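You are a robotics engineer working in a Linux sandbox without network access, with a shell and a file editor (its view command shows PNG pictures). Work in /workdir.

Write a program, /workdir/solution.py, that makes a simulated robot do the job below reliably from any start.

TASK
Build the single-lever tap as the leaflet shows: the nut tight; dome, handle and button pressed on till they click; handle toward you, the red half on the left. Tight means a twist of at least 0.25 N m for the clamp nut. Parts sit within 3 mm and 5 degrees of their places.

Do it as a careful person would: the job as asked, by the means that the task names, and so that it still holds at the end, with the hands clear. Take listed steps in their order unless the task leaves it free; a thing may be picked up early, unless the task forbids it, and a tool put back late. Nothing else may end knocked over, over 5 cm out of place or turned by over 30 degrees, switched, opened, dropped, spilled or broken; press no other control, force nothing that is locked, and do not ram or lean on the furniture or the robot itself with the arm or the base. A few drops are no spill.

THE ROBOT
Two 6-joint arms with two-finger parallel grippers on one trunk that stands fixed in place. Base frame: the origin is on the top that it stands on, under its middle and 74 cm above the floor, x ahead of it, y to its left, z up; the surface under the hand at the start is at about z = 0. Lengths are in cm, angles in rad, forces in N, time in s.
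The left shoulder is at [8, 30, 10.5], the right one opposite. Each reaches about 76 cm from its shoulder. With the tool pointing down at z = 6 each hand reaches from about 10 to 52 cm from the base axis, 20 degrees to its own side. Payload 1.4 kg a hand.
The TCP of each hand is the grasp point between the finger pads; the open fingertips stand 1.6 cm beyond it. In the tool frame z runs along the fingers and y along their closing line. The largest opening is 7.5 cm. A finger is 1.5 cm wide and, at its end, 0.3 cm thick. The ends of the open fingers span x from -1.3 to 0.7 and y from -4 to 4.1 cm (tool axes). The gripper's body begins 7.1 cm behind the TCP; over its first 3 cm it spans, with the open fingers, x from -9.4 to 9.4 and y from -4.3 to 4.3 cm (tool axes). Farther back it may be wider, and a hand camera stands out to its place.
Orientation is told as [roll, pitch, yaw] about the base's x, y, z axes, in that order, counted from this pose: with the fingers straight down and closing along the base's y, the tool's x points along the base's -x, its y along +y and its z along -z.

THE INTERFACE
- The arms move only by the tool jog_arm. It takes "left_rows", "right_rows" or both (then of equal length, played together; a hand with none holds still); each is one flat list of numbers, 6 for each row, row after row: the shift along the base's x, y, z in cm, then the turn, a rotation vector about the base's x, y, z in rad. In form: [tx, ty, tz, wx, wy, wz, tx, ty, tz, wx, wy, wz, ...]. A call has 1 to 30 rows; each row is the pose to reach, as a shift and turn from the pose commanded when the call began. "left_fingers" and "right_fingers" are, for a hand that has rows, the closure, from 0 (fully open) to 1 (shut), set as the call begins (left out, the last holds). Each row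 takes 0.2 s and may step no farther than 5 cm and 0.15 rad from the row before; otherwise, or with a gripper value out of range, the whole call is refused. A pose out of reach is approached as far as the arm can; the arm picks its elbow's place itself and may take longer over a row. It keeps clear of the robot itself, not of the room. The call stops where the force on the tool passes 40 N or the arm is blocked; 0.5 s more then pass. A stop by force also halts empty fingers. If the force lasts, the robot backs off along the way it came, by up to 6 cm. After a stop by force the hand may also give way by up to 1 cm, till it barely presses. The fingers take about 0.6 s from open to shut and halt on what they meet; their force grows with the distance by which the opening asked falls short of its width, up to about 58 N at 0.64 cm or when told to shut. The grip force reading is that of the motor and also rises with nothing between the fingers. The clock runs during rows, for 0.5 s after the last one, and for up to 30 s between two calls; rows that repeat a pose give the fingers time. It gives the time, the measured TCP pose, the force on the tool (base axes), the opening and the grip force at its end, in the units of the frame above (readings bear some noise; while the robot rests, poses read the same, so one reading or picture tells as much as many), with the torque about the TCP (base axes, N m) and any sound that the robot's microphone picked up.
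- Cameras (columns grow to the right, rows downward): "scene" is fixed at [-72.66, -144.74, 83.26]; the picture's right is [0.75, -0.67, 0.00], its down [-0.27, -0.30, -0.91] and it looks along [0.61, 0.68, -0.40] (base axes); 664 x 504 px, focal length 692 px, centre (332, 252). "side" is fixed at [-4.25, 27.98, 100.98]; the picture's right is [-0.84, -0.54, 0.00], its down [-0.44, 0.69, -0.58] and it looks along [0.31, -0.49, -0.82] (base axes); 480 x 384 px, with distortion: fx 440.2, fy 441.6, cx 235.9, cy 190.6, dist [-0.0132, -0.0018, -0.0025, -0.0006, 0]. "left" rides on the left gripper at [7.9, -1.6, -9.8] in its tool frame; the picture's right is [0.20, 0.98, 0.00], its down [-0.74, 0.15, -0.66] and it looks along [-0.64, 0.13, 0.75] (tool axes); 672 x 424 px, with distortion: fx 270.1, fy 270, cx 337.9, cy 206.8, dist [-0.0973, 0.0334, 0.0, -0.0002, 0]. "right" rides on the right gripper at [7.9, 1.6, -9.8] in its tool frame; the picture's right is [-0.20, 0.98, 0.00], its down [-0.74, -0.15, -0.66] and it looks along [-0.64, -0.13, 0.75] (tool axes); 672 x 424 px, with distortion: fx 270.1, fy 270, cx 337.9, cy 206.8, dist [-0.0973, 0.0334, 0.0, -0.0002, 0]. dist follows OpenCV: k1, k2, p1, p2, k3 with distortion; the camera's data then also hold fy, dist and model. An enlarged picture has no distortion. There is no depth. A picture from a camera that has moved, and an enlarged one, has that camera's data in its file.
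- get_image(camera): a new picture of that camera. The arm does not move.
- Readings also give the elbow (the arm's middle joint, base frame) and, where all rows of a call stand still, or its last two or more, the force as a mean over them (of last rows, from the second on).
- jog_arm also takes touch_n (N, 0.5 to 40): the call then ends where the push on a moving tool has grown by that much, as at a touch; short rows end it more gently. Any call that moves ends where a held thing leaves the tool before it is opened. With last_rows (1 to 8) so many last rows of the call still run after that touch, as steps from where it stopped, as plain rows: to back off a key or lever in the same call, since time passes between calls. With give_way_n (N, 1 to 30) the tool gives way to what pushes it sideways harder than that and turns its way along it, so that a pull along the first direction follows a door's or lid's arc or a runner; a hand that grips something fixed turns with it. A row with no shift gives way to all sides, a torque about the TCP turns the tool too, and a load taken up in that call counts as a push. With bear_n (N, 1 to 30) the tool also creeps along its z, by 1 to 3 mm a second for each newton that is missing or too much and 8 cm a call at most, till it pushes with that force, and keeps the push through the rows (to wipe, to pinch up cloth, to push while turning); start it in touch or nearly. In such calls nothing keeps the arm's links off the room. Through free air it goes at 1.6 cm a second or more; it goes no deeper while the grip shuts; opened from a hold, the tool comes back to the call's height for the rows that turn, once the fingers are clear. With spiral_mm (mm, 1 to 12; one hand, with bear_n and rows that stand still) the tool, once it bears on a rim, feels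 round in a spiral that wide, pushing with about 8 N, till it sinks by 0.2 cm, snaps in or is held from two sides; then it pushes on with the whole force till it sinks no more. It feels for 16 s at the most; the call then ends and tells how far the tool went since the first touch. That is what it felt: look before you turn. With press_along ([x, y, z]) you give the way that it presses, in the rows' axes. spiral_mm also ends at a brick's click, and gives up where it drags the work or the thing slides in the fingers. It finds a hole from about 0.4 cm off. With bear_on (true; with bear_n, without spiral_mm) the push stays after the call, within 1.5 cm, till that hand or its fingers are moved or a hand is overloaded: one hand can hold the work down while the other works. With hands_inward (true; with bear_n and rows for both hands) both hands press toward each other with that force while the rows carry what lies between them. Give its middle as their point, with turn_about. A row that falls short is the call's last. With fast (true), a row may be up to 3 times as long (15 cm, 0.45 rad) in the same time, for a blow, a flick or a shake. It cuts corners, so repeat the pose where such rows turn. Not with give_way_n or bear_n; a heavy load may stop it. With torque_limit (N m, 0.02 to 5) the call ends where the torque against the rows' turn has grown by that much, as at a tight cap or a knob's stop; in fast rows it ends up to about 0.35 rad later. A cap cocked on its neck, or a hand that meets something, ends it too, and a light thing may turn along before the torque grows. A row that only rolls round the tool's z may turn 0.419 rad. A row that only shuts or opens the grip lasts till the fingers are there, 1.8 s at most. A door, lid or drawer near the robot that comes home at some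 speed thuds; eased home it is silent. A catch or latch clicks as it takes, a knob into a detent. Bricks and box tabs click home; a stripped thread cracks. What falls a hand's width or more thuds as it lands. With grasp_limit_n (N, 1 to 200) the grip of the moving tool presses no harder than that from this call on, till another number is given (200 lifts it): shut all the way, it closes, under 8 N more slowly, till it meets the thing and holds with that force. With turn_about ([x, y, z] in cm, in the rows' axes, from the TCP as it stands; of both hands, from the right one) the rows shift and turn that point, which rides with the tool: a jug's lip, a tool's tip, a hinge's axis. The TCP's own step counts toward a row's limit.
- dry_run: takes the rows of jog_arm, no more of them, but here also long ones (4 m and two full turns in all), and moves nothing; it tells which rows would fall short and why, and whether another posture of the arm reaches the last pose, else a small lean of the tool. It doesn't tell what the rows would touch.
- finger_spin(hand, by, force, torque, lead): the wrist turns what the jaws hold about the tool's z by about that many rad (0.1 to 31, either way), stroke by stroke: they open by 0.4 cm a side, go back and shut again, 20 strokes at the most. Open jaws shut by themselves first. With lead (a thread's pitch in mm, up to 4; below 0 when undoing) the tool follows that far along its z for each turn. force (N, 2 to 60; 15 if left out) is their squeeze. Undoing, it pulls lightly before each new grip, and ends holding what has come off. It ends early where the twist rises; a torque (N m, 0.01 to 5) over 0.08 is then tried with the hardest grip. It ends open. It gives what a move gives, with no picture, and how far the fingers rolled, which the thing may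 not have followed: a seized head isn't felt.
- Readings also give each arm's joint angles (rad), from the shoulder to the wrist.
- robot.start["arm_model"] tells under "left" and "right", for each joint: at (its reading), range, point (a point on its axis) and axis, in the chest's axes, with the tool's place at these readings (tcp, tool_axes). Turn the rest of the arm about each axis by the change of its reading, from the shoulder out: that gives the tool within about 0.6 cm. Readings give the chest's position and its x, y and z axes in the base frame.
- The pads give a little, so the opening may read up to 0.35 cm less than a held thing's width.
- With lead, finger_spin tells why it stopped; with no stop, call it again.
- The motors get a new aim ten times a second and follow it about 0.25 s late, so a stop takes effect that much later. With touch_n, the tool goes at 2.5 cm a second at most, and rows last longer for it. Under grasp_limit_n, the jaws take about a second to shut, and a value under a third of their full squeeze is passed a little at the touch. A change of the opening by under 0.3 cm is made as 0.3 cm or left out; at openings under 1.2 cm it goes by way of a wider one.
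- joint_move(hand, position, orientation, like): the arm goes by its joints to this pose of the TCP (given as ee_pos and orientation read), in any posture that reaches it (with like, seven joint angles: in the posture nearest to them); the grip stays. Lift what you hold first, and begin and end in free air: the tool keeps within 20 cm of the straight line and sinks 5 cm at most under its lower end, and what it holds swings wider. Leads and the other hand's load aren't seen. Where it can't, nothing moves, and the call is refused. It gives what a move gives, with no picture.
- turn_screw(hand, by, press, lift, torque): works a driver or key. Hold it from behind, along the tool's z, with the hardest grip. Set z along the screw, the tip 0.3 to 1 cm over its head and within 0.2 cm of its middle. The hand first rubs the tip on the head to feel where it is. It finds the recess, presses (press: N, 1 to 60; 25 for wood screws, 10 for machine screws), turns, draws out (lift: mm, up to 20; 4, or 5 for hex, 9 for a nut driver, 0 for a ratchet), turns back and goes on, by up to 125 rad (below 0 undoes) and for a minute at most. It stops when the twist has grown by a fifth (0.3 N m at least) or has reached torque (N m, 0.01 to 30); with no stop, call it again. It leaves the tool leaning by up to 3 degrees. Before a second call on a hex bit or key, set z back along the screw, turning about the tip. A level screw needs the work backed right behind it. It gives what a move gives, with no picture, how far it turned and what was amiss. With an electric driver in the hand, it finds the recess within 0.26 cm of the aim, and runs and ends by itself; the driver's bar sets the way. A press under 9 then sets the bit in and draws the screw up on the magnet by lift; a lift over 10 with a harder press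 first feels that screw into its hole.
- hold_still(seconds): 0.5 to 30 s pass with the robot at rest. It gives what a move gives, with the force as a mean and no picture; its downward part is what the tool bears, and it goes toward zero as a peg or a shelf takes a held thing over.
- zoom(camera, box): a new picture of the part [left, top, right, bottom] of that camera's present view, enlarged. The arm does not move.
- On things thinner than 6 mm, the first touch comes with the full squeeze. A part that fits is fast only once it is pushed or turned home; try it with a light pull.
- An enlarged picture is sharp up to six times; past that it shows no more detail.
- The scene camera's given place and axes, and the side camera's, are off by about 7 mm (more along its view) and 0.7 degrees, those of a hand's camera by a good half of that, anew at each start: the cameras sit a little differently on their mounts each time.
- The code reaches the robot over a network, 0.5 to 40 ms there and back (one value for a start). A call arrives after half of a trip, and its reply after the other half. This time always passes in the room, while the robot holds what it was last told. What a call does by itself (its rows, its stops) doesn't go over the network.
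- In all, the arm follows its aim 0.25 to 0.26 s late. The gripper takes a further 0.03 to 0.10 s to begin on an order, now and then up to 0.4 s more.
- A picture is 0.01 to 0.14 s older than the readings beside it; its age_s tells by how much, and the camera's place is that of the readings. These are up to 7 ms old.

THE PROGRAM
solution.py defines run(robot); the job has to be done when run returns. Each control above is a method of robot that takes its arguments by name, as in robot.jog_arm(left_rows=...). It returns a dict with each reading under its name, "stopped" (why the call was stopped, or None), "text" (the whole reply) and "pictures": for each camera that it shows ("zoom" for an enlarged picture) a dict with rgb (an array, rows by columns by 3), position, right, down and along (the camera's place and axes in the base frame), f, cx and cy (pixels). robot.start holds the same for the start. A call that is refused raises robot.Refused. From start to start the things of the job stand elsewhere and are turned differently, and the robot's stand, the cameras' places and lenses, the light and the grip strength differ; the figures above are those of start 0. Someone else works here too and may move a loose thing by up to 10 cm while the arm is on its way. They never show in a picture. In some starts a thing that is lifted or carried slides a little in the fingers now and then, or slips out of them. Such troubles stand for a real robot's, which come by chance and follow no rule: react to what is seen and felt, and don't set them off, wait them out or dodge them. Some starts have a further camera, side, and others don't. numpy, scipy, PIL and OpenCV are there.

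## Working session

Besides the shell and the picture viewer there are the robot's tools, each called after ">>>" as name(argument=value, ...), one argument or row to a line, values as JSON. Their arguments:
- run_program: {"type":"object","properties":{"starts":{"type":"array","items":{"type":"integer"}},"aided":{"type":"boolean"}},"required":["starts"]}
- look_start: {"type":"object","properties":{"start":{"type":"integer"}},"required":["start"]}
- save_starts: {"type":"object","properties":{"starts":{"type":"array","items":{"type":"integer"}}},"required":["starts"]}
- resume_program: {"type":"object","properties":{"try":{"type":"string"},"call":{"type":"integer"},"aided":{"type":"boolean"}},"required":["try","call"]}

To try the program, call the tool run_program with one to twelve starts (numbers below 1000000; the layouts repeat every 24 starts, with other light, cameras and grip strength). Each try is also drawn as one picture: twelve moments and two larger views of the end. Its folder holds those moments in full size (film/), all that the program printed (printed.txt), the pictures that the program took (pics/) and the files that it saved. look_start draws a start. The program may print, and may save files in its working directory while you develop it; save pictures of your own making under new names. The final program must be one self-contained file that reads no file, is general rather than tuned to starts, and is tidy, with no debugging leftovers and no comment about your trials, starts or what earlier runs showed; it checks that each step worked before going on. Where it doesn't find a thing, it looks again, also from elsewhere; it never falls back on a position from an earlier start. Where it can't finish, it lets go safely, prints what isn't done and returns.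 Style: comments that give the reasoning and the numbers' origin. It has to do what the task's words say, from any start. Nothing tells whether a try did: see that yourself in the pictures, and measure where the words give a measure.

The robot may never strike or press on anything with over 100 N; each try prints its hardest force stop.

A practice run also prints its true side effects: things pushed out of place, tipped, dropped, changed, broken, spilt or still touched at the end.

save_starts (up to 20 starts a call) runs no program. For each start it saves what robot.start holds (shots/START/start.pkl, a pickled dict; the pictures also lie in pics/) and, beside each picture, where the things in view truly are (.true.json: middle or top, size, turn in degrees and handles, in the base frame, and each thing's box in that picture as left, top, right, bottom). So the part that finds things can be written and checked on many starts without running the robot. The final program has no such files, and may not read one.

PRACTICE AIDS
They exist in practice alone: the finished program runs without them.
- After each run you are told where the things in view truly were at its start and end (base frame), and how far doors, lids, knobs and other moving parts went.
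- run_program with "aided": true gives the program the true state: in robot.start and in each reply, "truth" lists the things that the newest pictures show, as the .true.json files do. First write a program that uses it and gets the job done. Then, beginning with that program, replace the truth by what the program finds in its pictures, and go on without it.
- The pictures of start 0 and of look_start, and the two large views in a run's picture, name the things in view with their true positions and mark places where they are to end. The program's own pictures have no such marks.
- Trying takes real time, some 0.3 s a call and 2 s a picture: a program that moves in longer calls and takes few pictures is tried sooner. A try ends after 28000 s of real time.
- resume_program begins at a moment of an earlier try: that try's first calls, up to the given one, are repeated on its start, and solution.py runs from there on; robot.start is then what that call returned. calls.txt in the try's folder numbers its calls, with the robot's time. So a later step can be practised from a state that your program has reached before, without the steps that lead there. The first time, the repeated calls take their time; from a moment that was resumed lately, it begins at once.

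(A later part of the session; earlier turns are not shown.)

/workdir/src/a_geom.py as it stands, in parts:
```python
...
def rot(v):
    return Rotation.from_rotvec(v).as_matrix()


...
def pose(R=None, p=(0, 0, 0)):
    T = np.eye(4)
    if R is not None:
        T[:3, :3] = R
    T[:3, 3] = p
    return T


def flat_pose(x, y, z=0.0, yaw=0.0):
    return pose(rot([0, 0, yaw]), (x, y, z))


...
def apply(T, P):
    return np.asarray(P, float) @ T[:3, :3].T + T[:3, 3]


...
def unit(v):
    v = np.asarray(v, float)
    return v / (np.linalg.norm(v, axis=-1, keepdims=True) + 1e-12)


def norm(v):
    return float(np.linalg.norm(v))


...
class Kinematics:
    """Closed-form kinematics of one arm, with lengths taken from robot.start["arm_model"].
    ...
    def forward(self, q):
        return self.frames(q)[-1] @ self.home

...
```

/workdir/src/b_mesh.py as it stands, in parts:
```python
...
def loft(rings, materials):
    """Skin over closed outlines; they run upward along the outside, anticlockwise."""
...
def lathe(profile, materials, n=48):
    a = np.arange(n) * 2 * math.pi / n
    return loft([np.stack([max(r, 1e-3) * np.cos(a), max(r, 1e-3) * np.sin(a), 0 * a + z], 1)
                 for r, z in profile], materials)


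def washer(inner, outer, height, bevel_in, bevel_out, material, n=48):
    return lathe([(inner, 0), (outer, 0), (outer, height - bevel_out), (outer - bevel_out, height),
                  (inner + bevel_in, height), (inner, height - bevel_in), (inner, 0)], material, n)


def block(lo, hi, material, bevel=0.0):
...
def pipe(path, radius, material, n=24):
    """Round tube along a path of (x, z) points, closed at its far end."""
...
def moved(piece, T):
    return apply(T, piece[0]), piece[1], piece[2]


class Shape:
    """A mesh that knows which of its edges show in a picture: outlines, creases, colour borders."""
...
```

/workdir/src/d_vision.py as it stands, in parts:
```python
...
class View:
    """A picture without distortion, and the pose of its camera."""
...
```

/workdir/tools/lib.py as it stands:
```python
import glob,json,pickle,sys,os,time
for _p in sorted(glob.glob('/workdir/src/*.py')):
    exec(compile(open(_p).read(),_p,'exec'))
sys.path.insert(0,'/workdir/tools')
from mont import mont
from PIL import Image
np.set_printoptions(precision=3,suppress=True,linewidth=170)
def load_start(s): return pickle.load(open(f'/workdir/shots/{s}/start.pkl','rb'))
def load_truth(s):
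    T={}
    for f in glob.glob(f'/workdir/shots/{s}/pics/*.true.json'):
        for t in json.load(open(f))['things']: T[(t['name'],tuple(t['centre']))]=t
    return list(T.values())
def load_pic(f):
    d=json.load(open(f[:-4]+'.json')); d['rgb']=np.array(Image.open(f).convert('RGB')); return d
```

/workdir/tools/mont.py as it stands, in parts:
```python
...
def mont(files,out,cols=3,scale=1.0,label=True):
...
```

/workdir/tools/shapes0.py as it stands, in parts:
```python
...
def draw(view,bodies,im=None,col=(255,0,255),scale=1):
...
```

View /tmp/m.png

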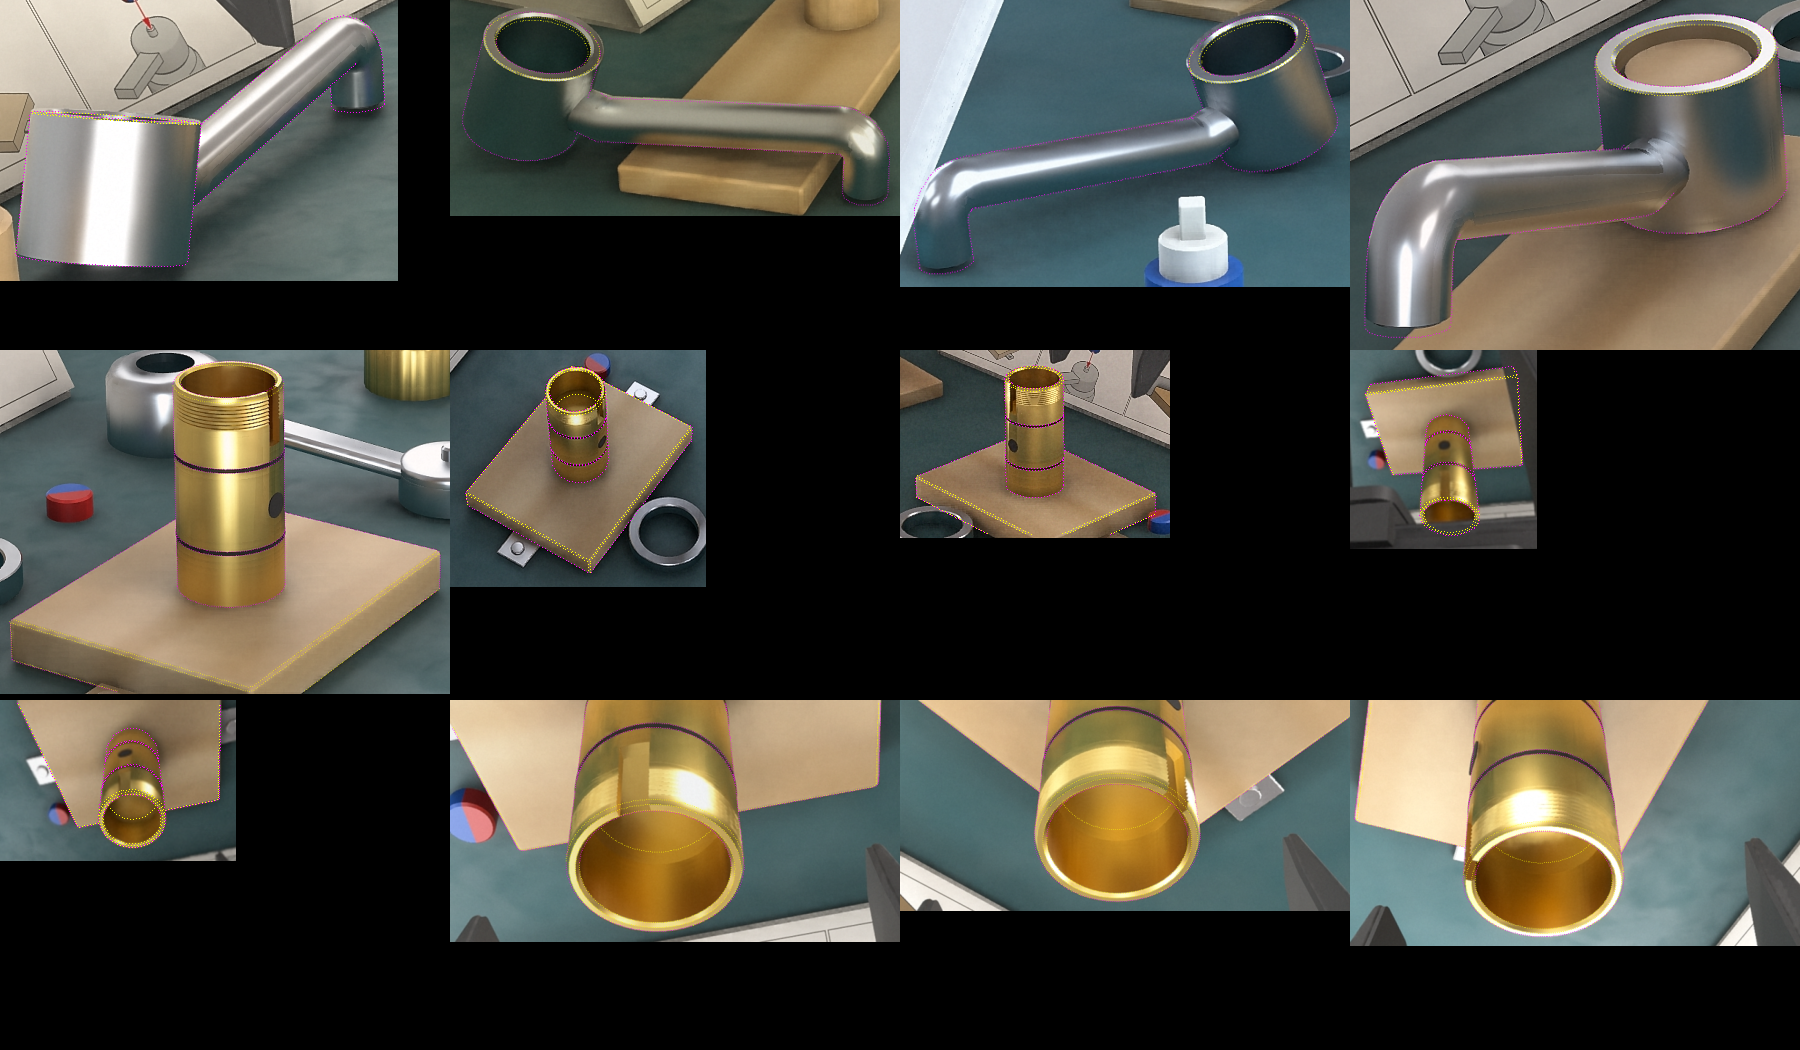

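```bash
cd /workdir; cat > src/c_parts.py <<'E'
# ---------------------------------------------------------------- the things
# All sizes are measured from enlarged pictures of the parts. Each part has its origin in the
# middle of its underside, z up, and x toward the front of the finished tap.
BOARD_TOP, BODY_TOP, BODY_FLOOR = 1.8, 10.3, 7.8
SPOUT_PATH = [(2.3, 2.4), (3.0, 2.4), (3.98, 2.41), (14.86, 7.8), (15.26, 7.91), (15.68, 7.89),
              (16.06, 7.72), (16.37, 7.43), (16.55, 7.06), (16.95, 5.7)]


def shoulder(r, z, width, height, n):
    return [(r - width + width * math.cos(a), z - height + height * math.sin(a))
            for a in np.linspace(0, math.pi / 2, n)]


def pieces_of(kind, n):
    """The pieces of one thing, with n sides to a circle."""
    if kind == "base ring":
        return [washer(2.15, 2.9, 1.04, 0.085, 0.055, CHROME, n)]
    if kind == "glide ring":
        return [washer(2.12, 2.71, 0.35, 0.08, 0.05, WHITE, n)]
    if kind == "spout":
        return [washer(2.125, 2.7, 4.68, 0.1, 0.05, CHROME, n), pipe(SPOUT_PATH, 1.03, CHROME, n // 2)]
    if kind == "cartridge":
        return [lathe([(0, 0.05), (1.75, 0.05), (1.75, 3.5), (1.21, 3.5), (1.21, 4.62), (1.13, 4.72), (0, 4.72)],
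                      [BLUE, BLUE, BLUE, WHITE, WHITE, WHITE], n),
                block((-0.452, -0.452, 4.5), (0.452, 0.452, 6.1), WHITE, 0.05),
                block((1.6, -0.22, 0.27), (2.03, 0.22, 3.38), YELLOW)]
    if kind == "nut":
        return [lathe([(2.1, 0), (2.37, 0), (2.37, 2.545), (2.315, 2.6), (1.278, 2.6), (1.278, 2.2),
                       (2.1, 2.2), (2.1, 0)], BRASS, n)]
    if kind == "dome":
        return [lathe([(2.45, 0), (2.74, 0)] + shoulder(2.74, 3.6, 0.89, 0.7, 5)
                      + [(1.335, 3.6), (1.335, 3.15), (2.45, 2.65), (2.45, 0)], CHROME, n)]
    if kind == "handle":
        return [lathe([(0, 0), (2.24, 0)] + shoulder(2.24, 1.85, 0.3, 0.3, 4)
                      + [(0.4, 1.85), (0.4, 2.35), (0.295, 2.455), (0, 2.455)], CHROME, n),
                moved(block((1.5, -0.76, -0.31), (8.6, 0.76, 0.31), CHROME, 0.1),
                      pose(rot([0, -0.22, 0]), (0, 0, 1.03)))]
    if kind == "button":
        # Seen from the front (+x), the left is -y.
        halves = np.where(np.arange(n) < n // 2, BLUE, RED)
        return [lathe([(0, 0), (1, 0), (1, 0.9), (0.9, 1), (0, 1)], np.tile(halves, (4, 1)), n)]
    if kind == "tap":
        profile = [(0, 1.3), (2.1, 1.3), (2.1, BOARD_TOP), (2.1, 3.9), (2.1, 4.1), (2.1, 7.31), (2.1, 7.51),
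                   (2.1, BODY_TOP - 0.075), (2.025, BODY_TOP), (1.88, BODY_TOP), (1.79, BODY_TOP - 0.09),
                   (1.79, BODY_FLOOR), (0, BODY_FLOOR)]
        return [lathe(profile, [HIDDEN, WOOD, BRASS, BLACK, BRASS, BLACK] + [BRASS] * 5 + [HIDDEN], n),
                block((-5.5, -7, 0), (5.5, 7, BOARD_TOP), WOOD, 0.1)]
    if kind == "peg board":
        return [block((-4, -4.5, 0), (18, 4.5, 1.2), WOOD), lathe([(0, 1), (1.9, 1), (1.9, 5.8), (0, 5.8)], WOOD, n)]
    if kind == "ribbed board":
        return [block((-8.5, -3.5, 0), (8.5, 3.5, 0.8), WOOD)] + [
            block((x - 0.4, -3.3, 0.5), (x + 0.4, 3.3, 1.6), WOOD) for x in (-5.7, -3.3, 3.3, 5.7)]
    if kind == "leaflet":
        return [moved(block((-0.3, -21, 0), (0, 21, 29.7), PAPER), pose(rot([0, -0.47, 0]), (0, 0, 0.1)))]
    raise KeyError(kind)


_shapes = {}


def shape_of(kind, n=48):
    if (kind, n) not in _shapes:
        _shapes[kind, n] = Shape(*pieces_of(kind, n))
    return _shapes[kind, n]


# ------------------------------------------------------------ the robot's bulk
# A finger's sections from the tip back, in tool axes: z, x from and to, thickness.
FINGER = [(1.6, -0.5, 0.5, 0.3), (0.0, -1.3, 0.7, 0.45), (-3.0, -4.2, 0.85, 1.4), (-5.3, -9.4, 1.0, 2.4),
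          (-6.3, -9.4, 1.0, 2.4)]
TIP = FINGER[0][0]


def finger(opening, side, grow=0.0, sections=FINGER):
    rings = []
    for k, (z, x0, x1, thick) in enumerate(sections):
        y0, y1 = sorted((side * (opening / 2 - grow), side * (opening / 2 + thick + grow)))
        z += grow * (k == 0)
        rings.insert(0, np.array([(x0 - grow, y0, z), (x1 + grow, y0, z), (x1 + grow, y1, z), (x0 - grow, y1, z)]))
    ends = [r.mean(0) + 1e-3 * (r - r.mean(0)) for r in (rings[0], rings[-1])]
    return loft([ends[0]] + rings + [ends[1]], BLACK)


def rod(a, b, radius, n=8):
    z = unit(np.subtract(b, a))
    x = unit(np.cross(z, [0.3, 0.5, 0.8]))
    length = norm(np.subtract(b, a))
    return moved(lathe([(0, 0), (radius, 0), (radius, length), (0, length)], BLACK, n),
                 pose(np.stack([x, np.cross(z, x), z], 1), a))


def hand_pieces(opening, grow=0.0):
    return [finger(opening, 1, grow), finger(opening, -1, grow),
            block((-9.4 - grow, -4.3 - grow, -9.2), (0.9 + grow, 4.3 + grow, -6.2), BLACK),
            rod((-4.4, 0, -9), (-4.4, 0, -20), 3.0 + grow)]


# The camera mast between the arms: foot, then the pole that leans back.
MAST = [((0, 0, 0), (0, 0, 9), 4.8), ((0, 0, 9), (-16, 0, 55), 2.2), ((-16, 0, 55), (-14, 0, 80), 2.2)]


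def arm_rods(kin, q):
    """Rods (from, to, radius) round an arm's links, the wrist motors and the hand camera."""
    frames = kin.frames(q)
    _, top, elbow, wrist = (apply(frames[k], kin.points[k]) for k in range(4))
    tool = frames[-1] @ kin.home
    centre = apply(tool, kin.wrist_in_tool)
    motor = frames[3][:3, :3] @ kin.axes[4] * -kin.sign
    return [(np.r_[kin.base, 0], top, 4.5), (top, elbow, 4.0), (elbow, wrist, 4.5), (wrist, centre, 3.5),
            (centre, centre + 7 * motor, 3.3), (apply(tool, (-2, 0, -13)), apply(tool, (8.8, 0, -10.6)), 1.0),
            (apply(tool, (8.8, -1.7, -10.8)), apply(tool, (8.8, 1.7, -10.8)), 1.8)]
E
cat > /tmp/t.py <<'E'
exec(open('/workdir/tools/calib.py').read())
ims=[]
for s,cam in [(9,'scene'),(10,'scene'),(0,'scene'),(17,'side'),(0,'right'),(9,'left')]:
    d=load_start(s); v=View(d['pictures'][cam]); B=[]
    for h in ('left','right'):
        K=Kinematics(d['arm_model'][h],np.array(d['chest position'])); q=np.array(d[h+'_joint angles'])[K.JOINTS]
        B+=[(Shape(*hand_pieces(7.5)),K.forward(q))]+([(Shape(*[rod(*r) for r in arm_rods(K,q)]),np.eye(4))] if h!=cam else [])
    B+=[(Shape(*[rod(*r) for r in MAST]),np.eye(4))]
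    for t in load_truth(s):
        T=flat_pose(*t['centre'][:2],0,math.radians(t['yaw']))
        if 'leaf' in t['name']: B.append((shape_of('leaflet'),T@flat_pose(0,-9.65,0,-math.pi/2)))
        if 'peg' in t['name']: B.append((shape_of('peg board'),T@flat_pose(7,0,0,math.pi)))
        if 'ribbed' in t['name']: B.append((shape_of('ribbed board'),T))
    ims.append(draw(v,B))
mont(ims,'/tmp/m.png',3,1)
E
time python3 /tmp/t.py
```

```text
real	0m1.365s
user	0m1.416s
sys	0m0.071s
```

View /tmp/m.png

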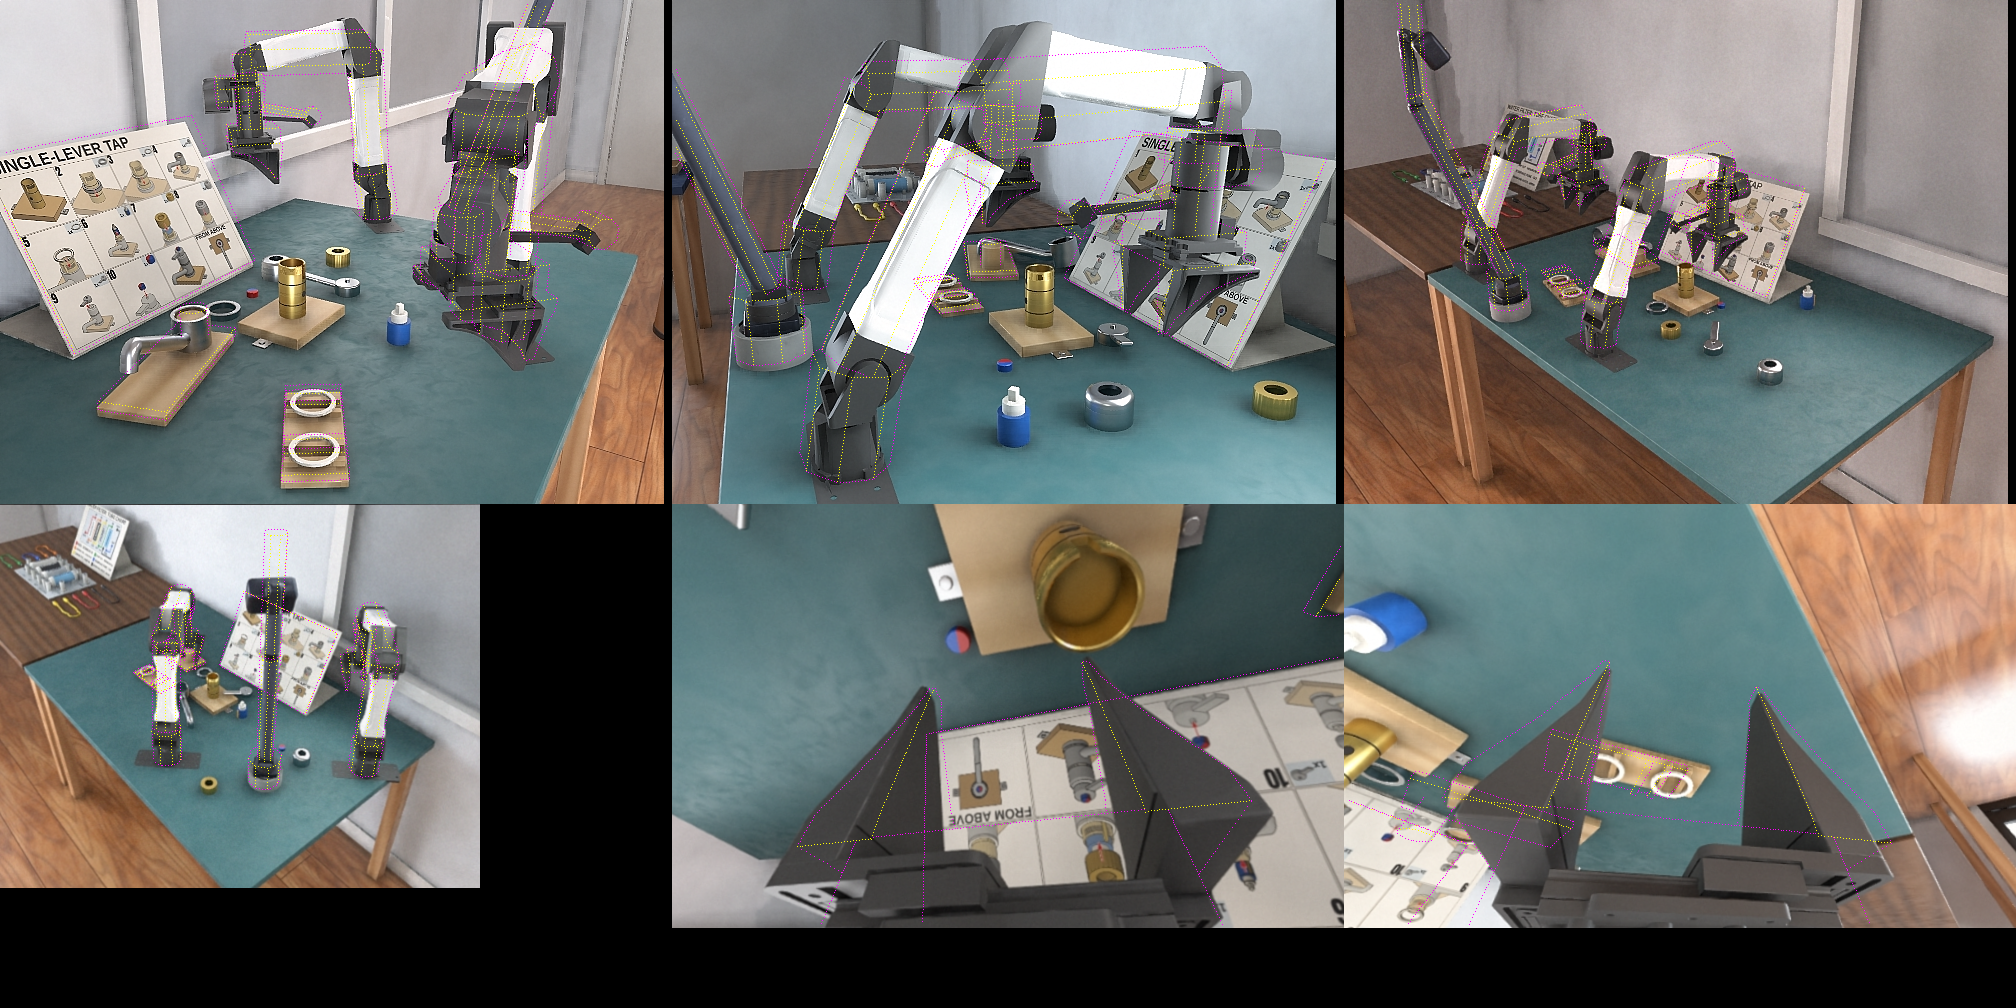

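```bash
cd /workdir; ls -la . src tools exp runs; wc -l src/*.py tools/*.py exp/*.py
```

```text
.:
total 52
drwxr-xr-x  9 agent agent 4096 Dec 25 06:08 .
drwxr-xr-x 22 root  root  4096 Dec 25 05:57 ..
drwxr-xr-x  2 agent agent 4096 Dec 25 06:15 exp
drwxr-xr-x  2 agent agent 4096 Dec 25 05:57 pics
drwxr-xr-x 12 agent agent 4096 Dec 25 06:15 runs
drwxr-xr-x 26 agent agent 4096 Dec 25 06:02 shots
-rw-r--r--  1 agent agent 9055 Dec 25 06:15 solution.py
drwxr-xr-x  2 agent agent 4096 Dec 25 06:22 src
drwxr-xr-x  3 agent agent 4096 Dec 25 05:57 start0
drwxr-xr-x  2 agent agent 4096 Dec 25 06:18 tools

exp:
total 24
drwxr-xr-x 2 agent agent 4096 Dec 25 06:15 .
drwxr-xr-x 9 agent agent 4096 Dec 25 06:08 ..
-rw-r--r-- 1 agent agent 3911 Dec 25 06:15 base0.py
-rw-r--r-- 1 agent agent  836 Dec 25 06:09 e1.py
-rw-r--r-- 1 agent agent 1051 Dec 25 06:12 e2.py
-rw-r--r-- 1 agent agent  347 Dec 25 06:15 e3.py

runs:
total 48
drwxr-xr-x 12 agent agent 4096 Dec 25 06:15 .
drwxr-xr-x  9 agent agent 4096 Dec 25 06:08 ..
drwxr-xr-x  4 agent agent 4096 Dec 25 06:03 003_start0
drwxr-xr-x  4 agent agent 4096 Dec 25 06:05 004_start9
drwxr-xr-x  4 agent agent 4096 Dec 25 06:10 005_start0
drwxr-xr-x  4 agent agent 4096 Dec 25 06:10 005_start24
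drwxr-xr-x  4 agent agent 4096 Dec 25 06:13 006_start0
drwxr-xr-x  4 agent agent 4096 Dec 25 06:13 006_start9
drwxr-xr-x  4 agent agent 4096 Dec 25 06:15 007_start1
drwxr-xr-x  4 agent agent 4096 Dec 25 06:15 007_start10
drwxr-xr-x  4 agent agent 4096 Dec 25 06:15 007_start16
drwxr-xr-x  4 agent agent 4096 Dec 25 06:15 007_start19

src:
total 44
drwxr-xr-x 2 agent agent  4096 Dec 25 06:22 .
drwxr-xr-x 9 agent agent  4096 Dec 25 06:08 ..
-rw-r--r-- 1 agent agent  4793 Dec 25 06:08 a_geom.py
-rw-r--r-- 1 agent agent  5392 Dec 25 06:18 b_mesh.py
-rw-r--r-- 1 agent agent  5685 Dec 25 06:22 c_parts.py
-rw-r--r-- 1 agent agent 11533 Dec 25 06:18 d_vision.py

tools:
total 28
drwxr-xr-x 2 agent agent 4096 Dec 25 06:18 .
drwxr-xr-x 9 agent agent 4096 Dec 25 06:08 ..
-rw-r--r-- 1 agent agent  254 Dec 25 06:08 build.py
-rw-r--r-- 1 agent agent 2265 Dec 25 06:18 calib.py
-rw-r--r-- 1 agent agent  671 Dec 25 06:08 lib.py
-rw-r--r-- 1 agent agent  764 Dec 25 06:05 mont.py
-rw-r--r-- 1 agent agent 3645 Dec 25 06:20 shapes0.py
  132 src/a_geom.py
  108 src/b_mesh.py
  111 src/c_parts.py
  221 src/d_vision.py
    5 tools/build.py
   31 tools/calib.py
   15 tools/lib.py
   14 tools/mont.py
   45 tools/shapes0.py
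   70 exp/base0.py
   14 exp/e1.py
   21 exp/e2.py
    9 exp/e3.py
  796 total
```

```bash
cd /workdir; cat src/a_geom.py src/b_mesh.py
```

```text
import math

import cv2
import numpy as np
from scipy.spatial.transform import Rotation

UP = np.array([0.0, 0.0, 1.0])
# Tool axes with the fingers straight down, as the robot's description gives them.
TOOL_DOWN = np.diag([-1.0, 1.0, -1.0])


# ---------------------------------------------------------------- rigid poses
def rot(v):
    return Rotation.from_rotvec(v).as_matrix()


def rotvec(R):
    return Rotation.from_matrix(R).as_rotvec()


def pose(R=None, p=(0, 0, 0)):
    T = np.eye(4)
    if R is not None:
        T[:3, :3] = R
    T[:3, 3] = p
    return T


def flat_pose(x, y, z=0.0, yaw=0.0):
    return pose(rot([0, 0, yaw]), (x, y, z))


def inv(T):
    return pose(T[:3, :3].T, -T[:3, :3].T @ T[:3, 3])


def apply(T, P):
    return np.asarray(P, float) @ T[:3, :3].T + T[:3, 3]


def shifted(T, d):
    return pose(T[:3, :3], T[:3, 3] + d)


def unit(v):
    v = np.asarray(v, float)
    return v / (np.linalg.norm(v, axis=-1, keepdims=True) + 1e-12)


def norm(v):
    return float(np.linalg.norm(v))


def wrap(a):
    return (a + math.pi) % (2 * math.pi) - math.pi


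def yaw_of(T):
    return math.atan2(T[1, 0] - T[0, 1], T[0, 0] + T[1, 1])


def tool_pose(p, yaw=0.0, lean=0.0):
    """Fingers down, then leant by `lean` so that they point along the heading `yaw`."""
    return pose(rot([0, 0, yaw]) @ rot([0, -lean, 0]) @ TOOL_DOWN, p)


def blend(A, B, t):
    w = rotvec(B[:3, :3] @ A[:3, :3].T)
    return pose(rot(w * t) @ A[:3, :3], A[:3, 3] + t * (B[:3, 3] - A[:3, 3]))


# ----------------------------------------------------------------- kinematics
class Kinematics:
    """Closed-form kinematics of one arm, with lengths taken from robot.start["arm_model"].

    Joints: base turn, shoulder, elbow, wrist pitch, wrist swing, roll. The last two axes
    meet in a point that stays in the arm's upright plane, which gives the closed form.
    """
    JOINTS = [0, 1, 3, 4, 5, 6]

    def __init__(self, model, chest):
        at = np.array(model["at"])[self.JOINTS]
        pts = np.array(model["point"])[self.JOINTS] + chest
        axes = unit(np.array(model["axis"])[self.JOINTS])
        self.at, self.points, self.axes = at, pts, axes
        self.limits = np.array(model["range"])[self.JOINTS]
        tool = np.array(model["tool_axes"]).T
        self.home = pose(Rotation.from_matrix(tool).as_matrix(), np.array(model["tcp"]) + chest)
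        self.base = pts[0, :2]
        self.sign = float(np.sign(axes[0, 2]))
        self.shoulder = np.array([norm(pts[1, :2] - self.base), pts[1, 2]])
        self.upper, self.fore = norm(pts[2] - pts[1]), norm(pts[3] - pts[2])
        fore = pts[3] - pts[2]
        self.fore_bend = at[1] + at[2] - math.atan2(norm(fore[:2]), fore[2])
        wrist = pts[5] + axes[5] * ((pts[4] - pts[5]) @ axes[5])
        self.link = norm(wrist - pts[3])
        self.wrist_in_tool = apply(inv(self.home), wrist)

    def frames(self, q):
        T, out = np.eye(4), []
        for axis, point, turn in zip(self.axes, self.points, np.asarray(q) - self.at):
            R = rot(axis * turn)
            T = T @ pose(R, point - R @ point)
            out.append(T)
        return out

    def forward(self, q):
        return self.frames(q)[-1] @ self.home

    def inverse(self, T):
        """Elbow-up joint angles for poses (..., 4, 4), and their least distance from a limit."""
        R, s = T[..., :3, :3], self.sign
        w = T[..., :3, 3] + R @ self.wrist_in_tool
        d = w[..., :2] - self.base
        heading = np.arctan2(d[..., 1], d[..., 0])
        out = np.stack([np.cos(heading), np.sin(heading), 0 * heading], -1)
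        side = np.stack([-np.sin(heading), np.cos(heading), 0 * heading], -1)
        z = R[..., :, 2]
        swing = np.arcsin(np.clip((z * side).sum(-1), -1, 1))
        pitch = np.arctan2((z * out).sum(-1), z[..., 2]) % (2 * math.pi)
        r = np.hypot(d[..., 0], d[..., 1]) - self.link * np.sin(pitch) - self.shoulder[0]
        h = w[..., 2] - self.link * np.cos(pitch) - self.shoulder[1]
        c = (r * r + h * h - self.upper ** 2 - self.fore ** 2) / (2 * self.upper * self.fore)
        bend = np.arccos(np.clip(c, -1, 1))
        q1 = np.arctan2(r, h) - np.arctan2(self.fore * np.sin(bend), self.upper + self.fore * np.cos(bend))
        q2 = bend + self.fore_bend
        x0 = np.cos(pitch)[..., None] * out - np.sin(pitch)[..., None] * UP
        roll = np.arctan2((R[..., :, 0] * np.cross(z, x0)).sum(-1), (R[..., :, 0] * x0).sum(-1))
        q = np.stack([s * heading, q1, q2, pitch - q1 - q2, math.pi / 2 - s * swing, s * roll], -1)
        margin = np.minimum(q - self.limits[:, 0], self.limits[:, 1] - q).min(-1)
        # A stretched elbow is a limit too: there the tool can't be moved outward.
        return q, np.minimum(margin, np.where(c < 1, bend - 0.3, 0.7 - c))
# --------------------------------------------------------------------- meshes
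# A piece is (vertices, quads, material of each quad). A face of HIDDEN material lies inside
# another piece and gives no edge.
HIDDEN, CHROME, BRASS, WOOD, WHITE, BLUE, RED, YELLOW, BLACK, PAPER = range(10)


def loft(rings, materials):
    """Skin over closed outlines; they run upward along the outside, anticlockwise."""
    n = len(rings[0])
    materials = np.broadcast_to(materials, (len(rings) - 1,)) if np.ndim(materials) < 2 else materials
    quads, mats = [], []
    for k in range(len(rings) - 1):
        for i in range(n):
            j = (i + 1) % n
            quads.append((k * n + i, k * n + j, k * n + n + j, k * n + n + i))
            mats.append(materials[k][i] if np.ndim(materials) == 2 else materials[k])
    return np.concatenate(rings), np.array(quads), np.array(mats)


def lathe(profile, materials, n=48):
    a = np.arange(n) * 2 * math.pi / n
    return loft([np.stack([max(r, 1e-3) * np.cos(a), max(r, 1e-3) * np.sin(a), 0 * a + z], 1)
                 for r, z in profile], materials)


def washer(inner, outer, height, bevel_in, bevel_out, material, n=48):
    return lathe([(inner, 0), (outer, 0), (outer, height - bevel_out), (outer - bevel_out, height),
                  (inner + bevel_in, height), (inner, height - bevel_in), (inner, 0)], material, n)


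def block(lo, hi, material, bevel=0.0):
    def outline(z, inset):
        (x0, y0), (x1, y1) = np.add(lo[:2], inset), np.subtract(hi[:2], inset)
        b = max(min(bevel, (x1 - x0) / 2, (y1 - y0) / 2), 1e-4)
        if not bevel:
            return np.array([(x0, y0, z), (x1, y0, z), (x1, y1, z), (x0, y1, z)])
        return np.array([(x0 + b, y0, z), (x1 - b, y0, z), (x1, y0 + b, z), (x1, y1 - b, z),
                         (x1 - b, y1, z), (x0 + b, y1, z), (x0, y1 - b, z), (x0, y0 + b, z)])

    def middle(z):
        return outline(z, 0) * [1e-3, 1e-3, 1] + np.append(np.add(lo[:2], hi[:2]) / 2, 0)
    rings = [outline(lo[2], 0), outline(hi[2], 0)]
    if bevel:
        rings = [outline(lo[2], bevel), outline(lo[2] + bevel, 0), outline(hi[2] - bevel, 0),
                 outline(hi[2], bevel)]
    return loft([middle(lo[2])] + rings + [middle(hi[2])], material)


def pipe(path, radius, material, n=24):
    """Round tube along a path of (x, z) points, closed at its far end."""
    path = np.array(path, float)
    along = unit(np.gradient(path, axis=0))
    steps = unit(np.diff(path, axis=0))
    along[1:-1] = unit(steps[1:] + steps[:-1])
    a = np.arange(n) * 2 * math.pi / n
    rings = [np.array([x, 0, z]) + radius * (np.outer(np.cos(a), [tz, 0, -tx]) + np.outer(np.sin(a), [0, 1, 0]))
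             for (x, z), (tx, tz) in zip(path, along)]
    rings.append(rings[-1].mean(0) + 1e-3 * (rings[-1] - rings[-1].mean(0)))
    return loft(rings, material)


def moved(piece, T):
    return apply(T, piece[0]), piece[1], piece[2]


class Shape:
    """A mesh that knows which of its edges show in a picture: outlines, creases, colour borders."""

    def __init__(self, *pieces):
        starts = np.cumsum([0] + [len(p[0]) for p in pieces])
        self.vertices = V = np.concatenate([p[0] for p in pieces])
        self.quads = Q = np.concatenate([p[1] + s for p, s in zip(pieces, starts)])
        self.material = np.concatenate([p[2] for p in pieces])
        cross = np.cross(V[Q[:, 2]] - V[Q[:, 0]], V[Q[:, 3]] - V[Q[:, 1]])
        self.normals, self.centres = unit(cross), V[Q].mean(1)
        self.areas = np.linalg.norm(cross, axis=1) / 2
        # Vertices that coincide within one piece are one vertex, so closed profiles close.
        piece_of = np.repeat(np.arange(len(pieces)), np.diff(starts))
        _, same = np.unique(np.c_[piece_of, np.round(V * 1e5)], axis=0, return_inverse=True)
        same, open_edges, edges = same.ravel(), {}, []
        for f, quad in enumerate(Q.tolist()):
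            for a, b in zip(quad, quad[1:] + quad[:1]):
                other = open_edges.pop((same[b], same[a]), None)
                if other is None:
                    open_edges[same[a], same[b]] = f
                else:
                    edges.append((a, b, f, other))
        E = np.array(edges)
        E = E[(self.material[E[:, 2:]] != HIDDEN).all(1)]
        self.edges, self.edge_faces = E[:, :2], E[:, 2:]
        bend = (self.normals[E[:, 2]] * self.normals[E[:, 3]]).sum(1)
        self.painted = self.material[E[:, 2]] != self.material[E[:, 3]]
        self.creased = bend < math.cos(math.radians(35))
        self.middle = (V.min(0) + V.max(0)) / 2
        self.radius = float(np.linalg.norm(V - self.middle, axis=1).max())

    def facing(self, eye):
        return ((eye - self.centres) * self.normals).sum(1) > 0

    def surface_points(self, spacing):
        """Points strewn over the faces, about `spacing` apart, with their faces."""
        total = np.cumsum(self.areas * (self.material != HIDDEN))
        count = max(int(total[-1] / spacing ** 2), 8)
        face = np.searchsorted(total, (np.arange(count) + 0.5) * total[-1] / count)
        # Steps by the plastic number fill a square evenly without any randomness.
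        s, t = ((0.5 + np.outer([0.7548777, 0.5698403], np.arange(count))) % 1)[..., None]
        a, b, c, d = self.vertices[self.quads[face]].transpose(1, 0, 2)
        return (a * (1 - s) + b * s) * (1 - t) + (d * (1 - s) + c * s) * t, face
```

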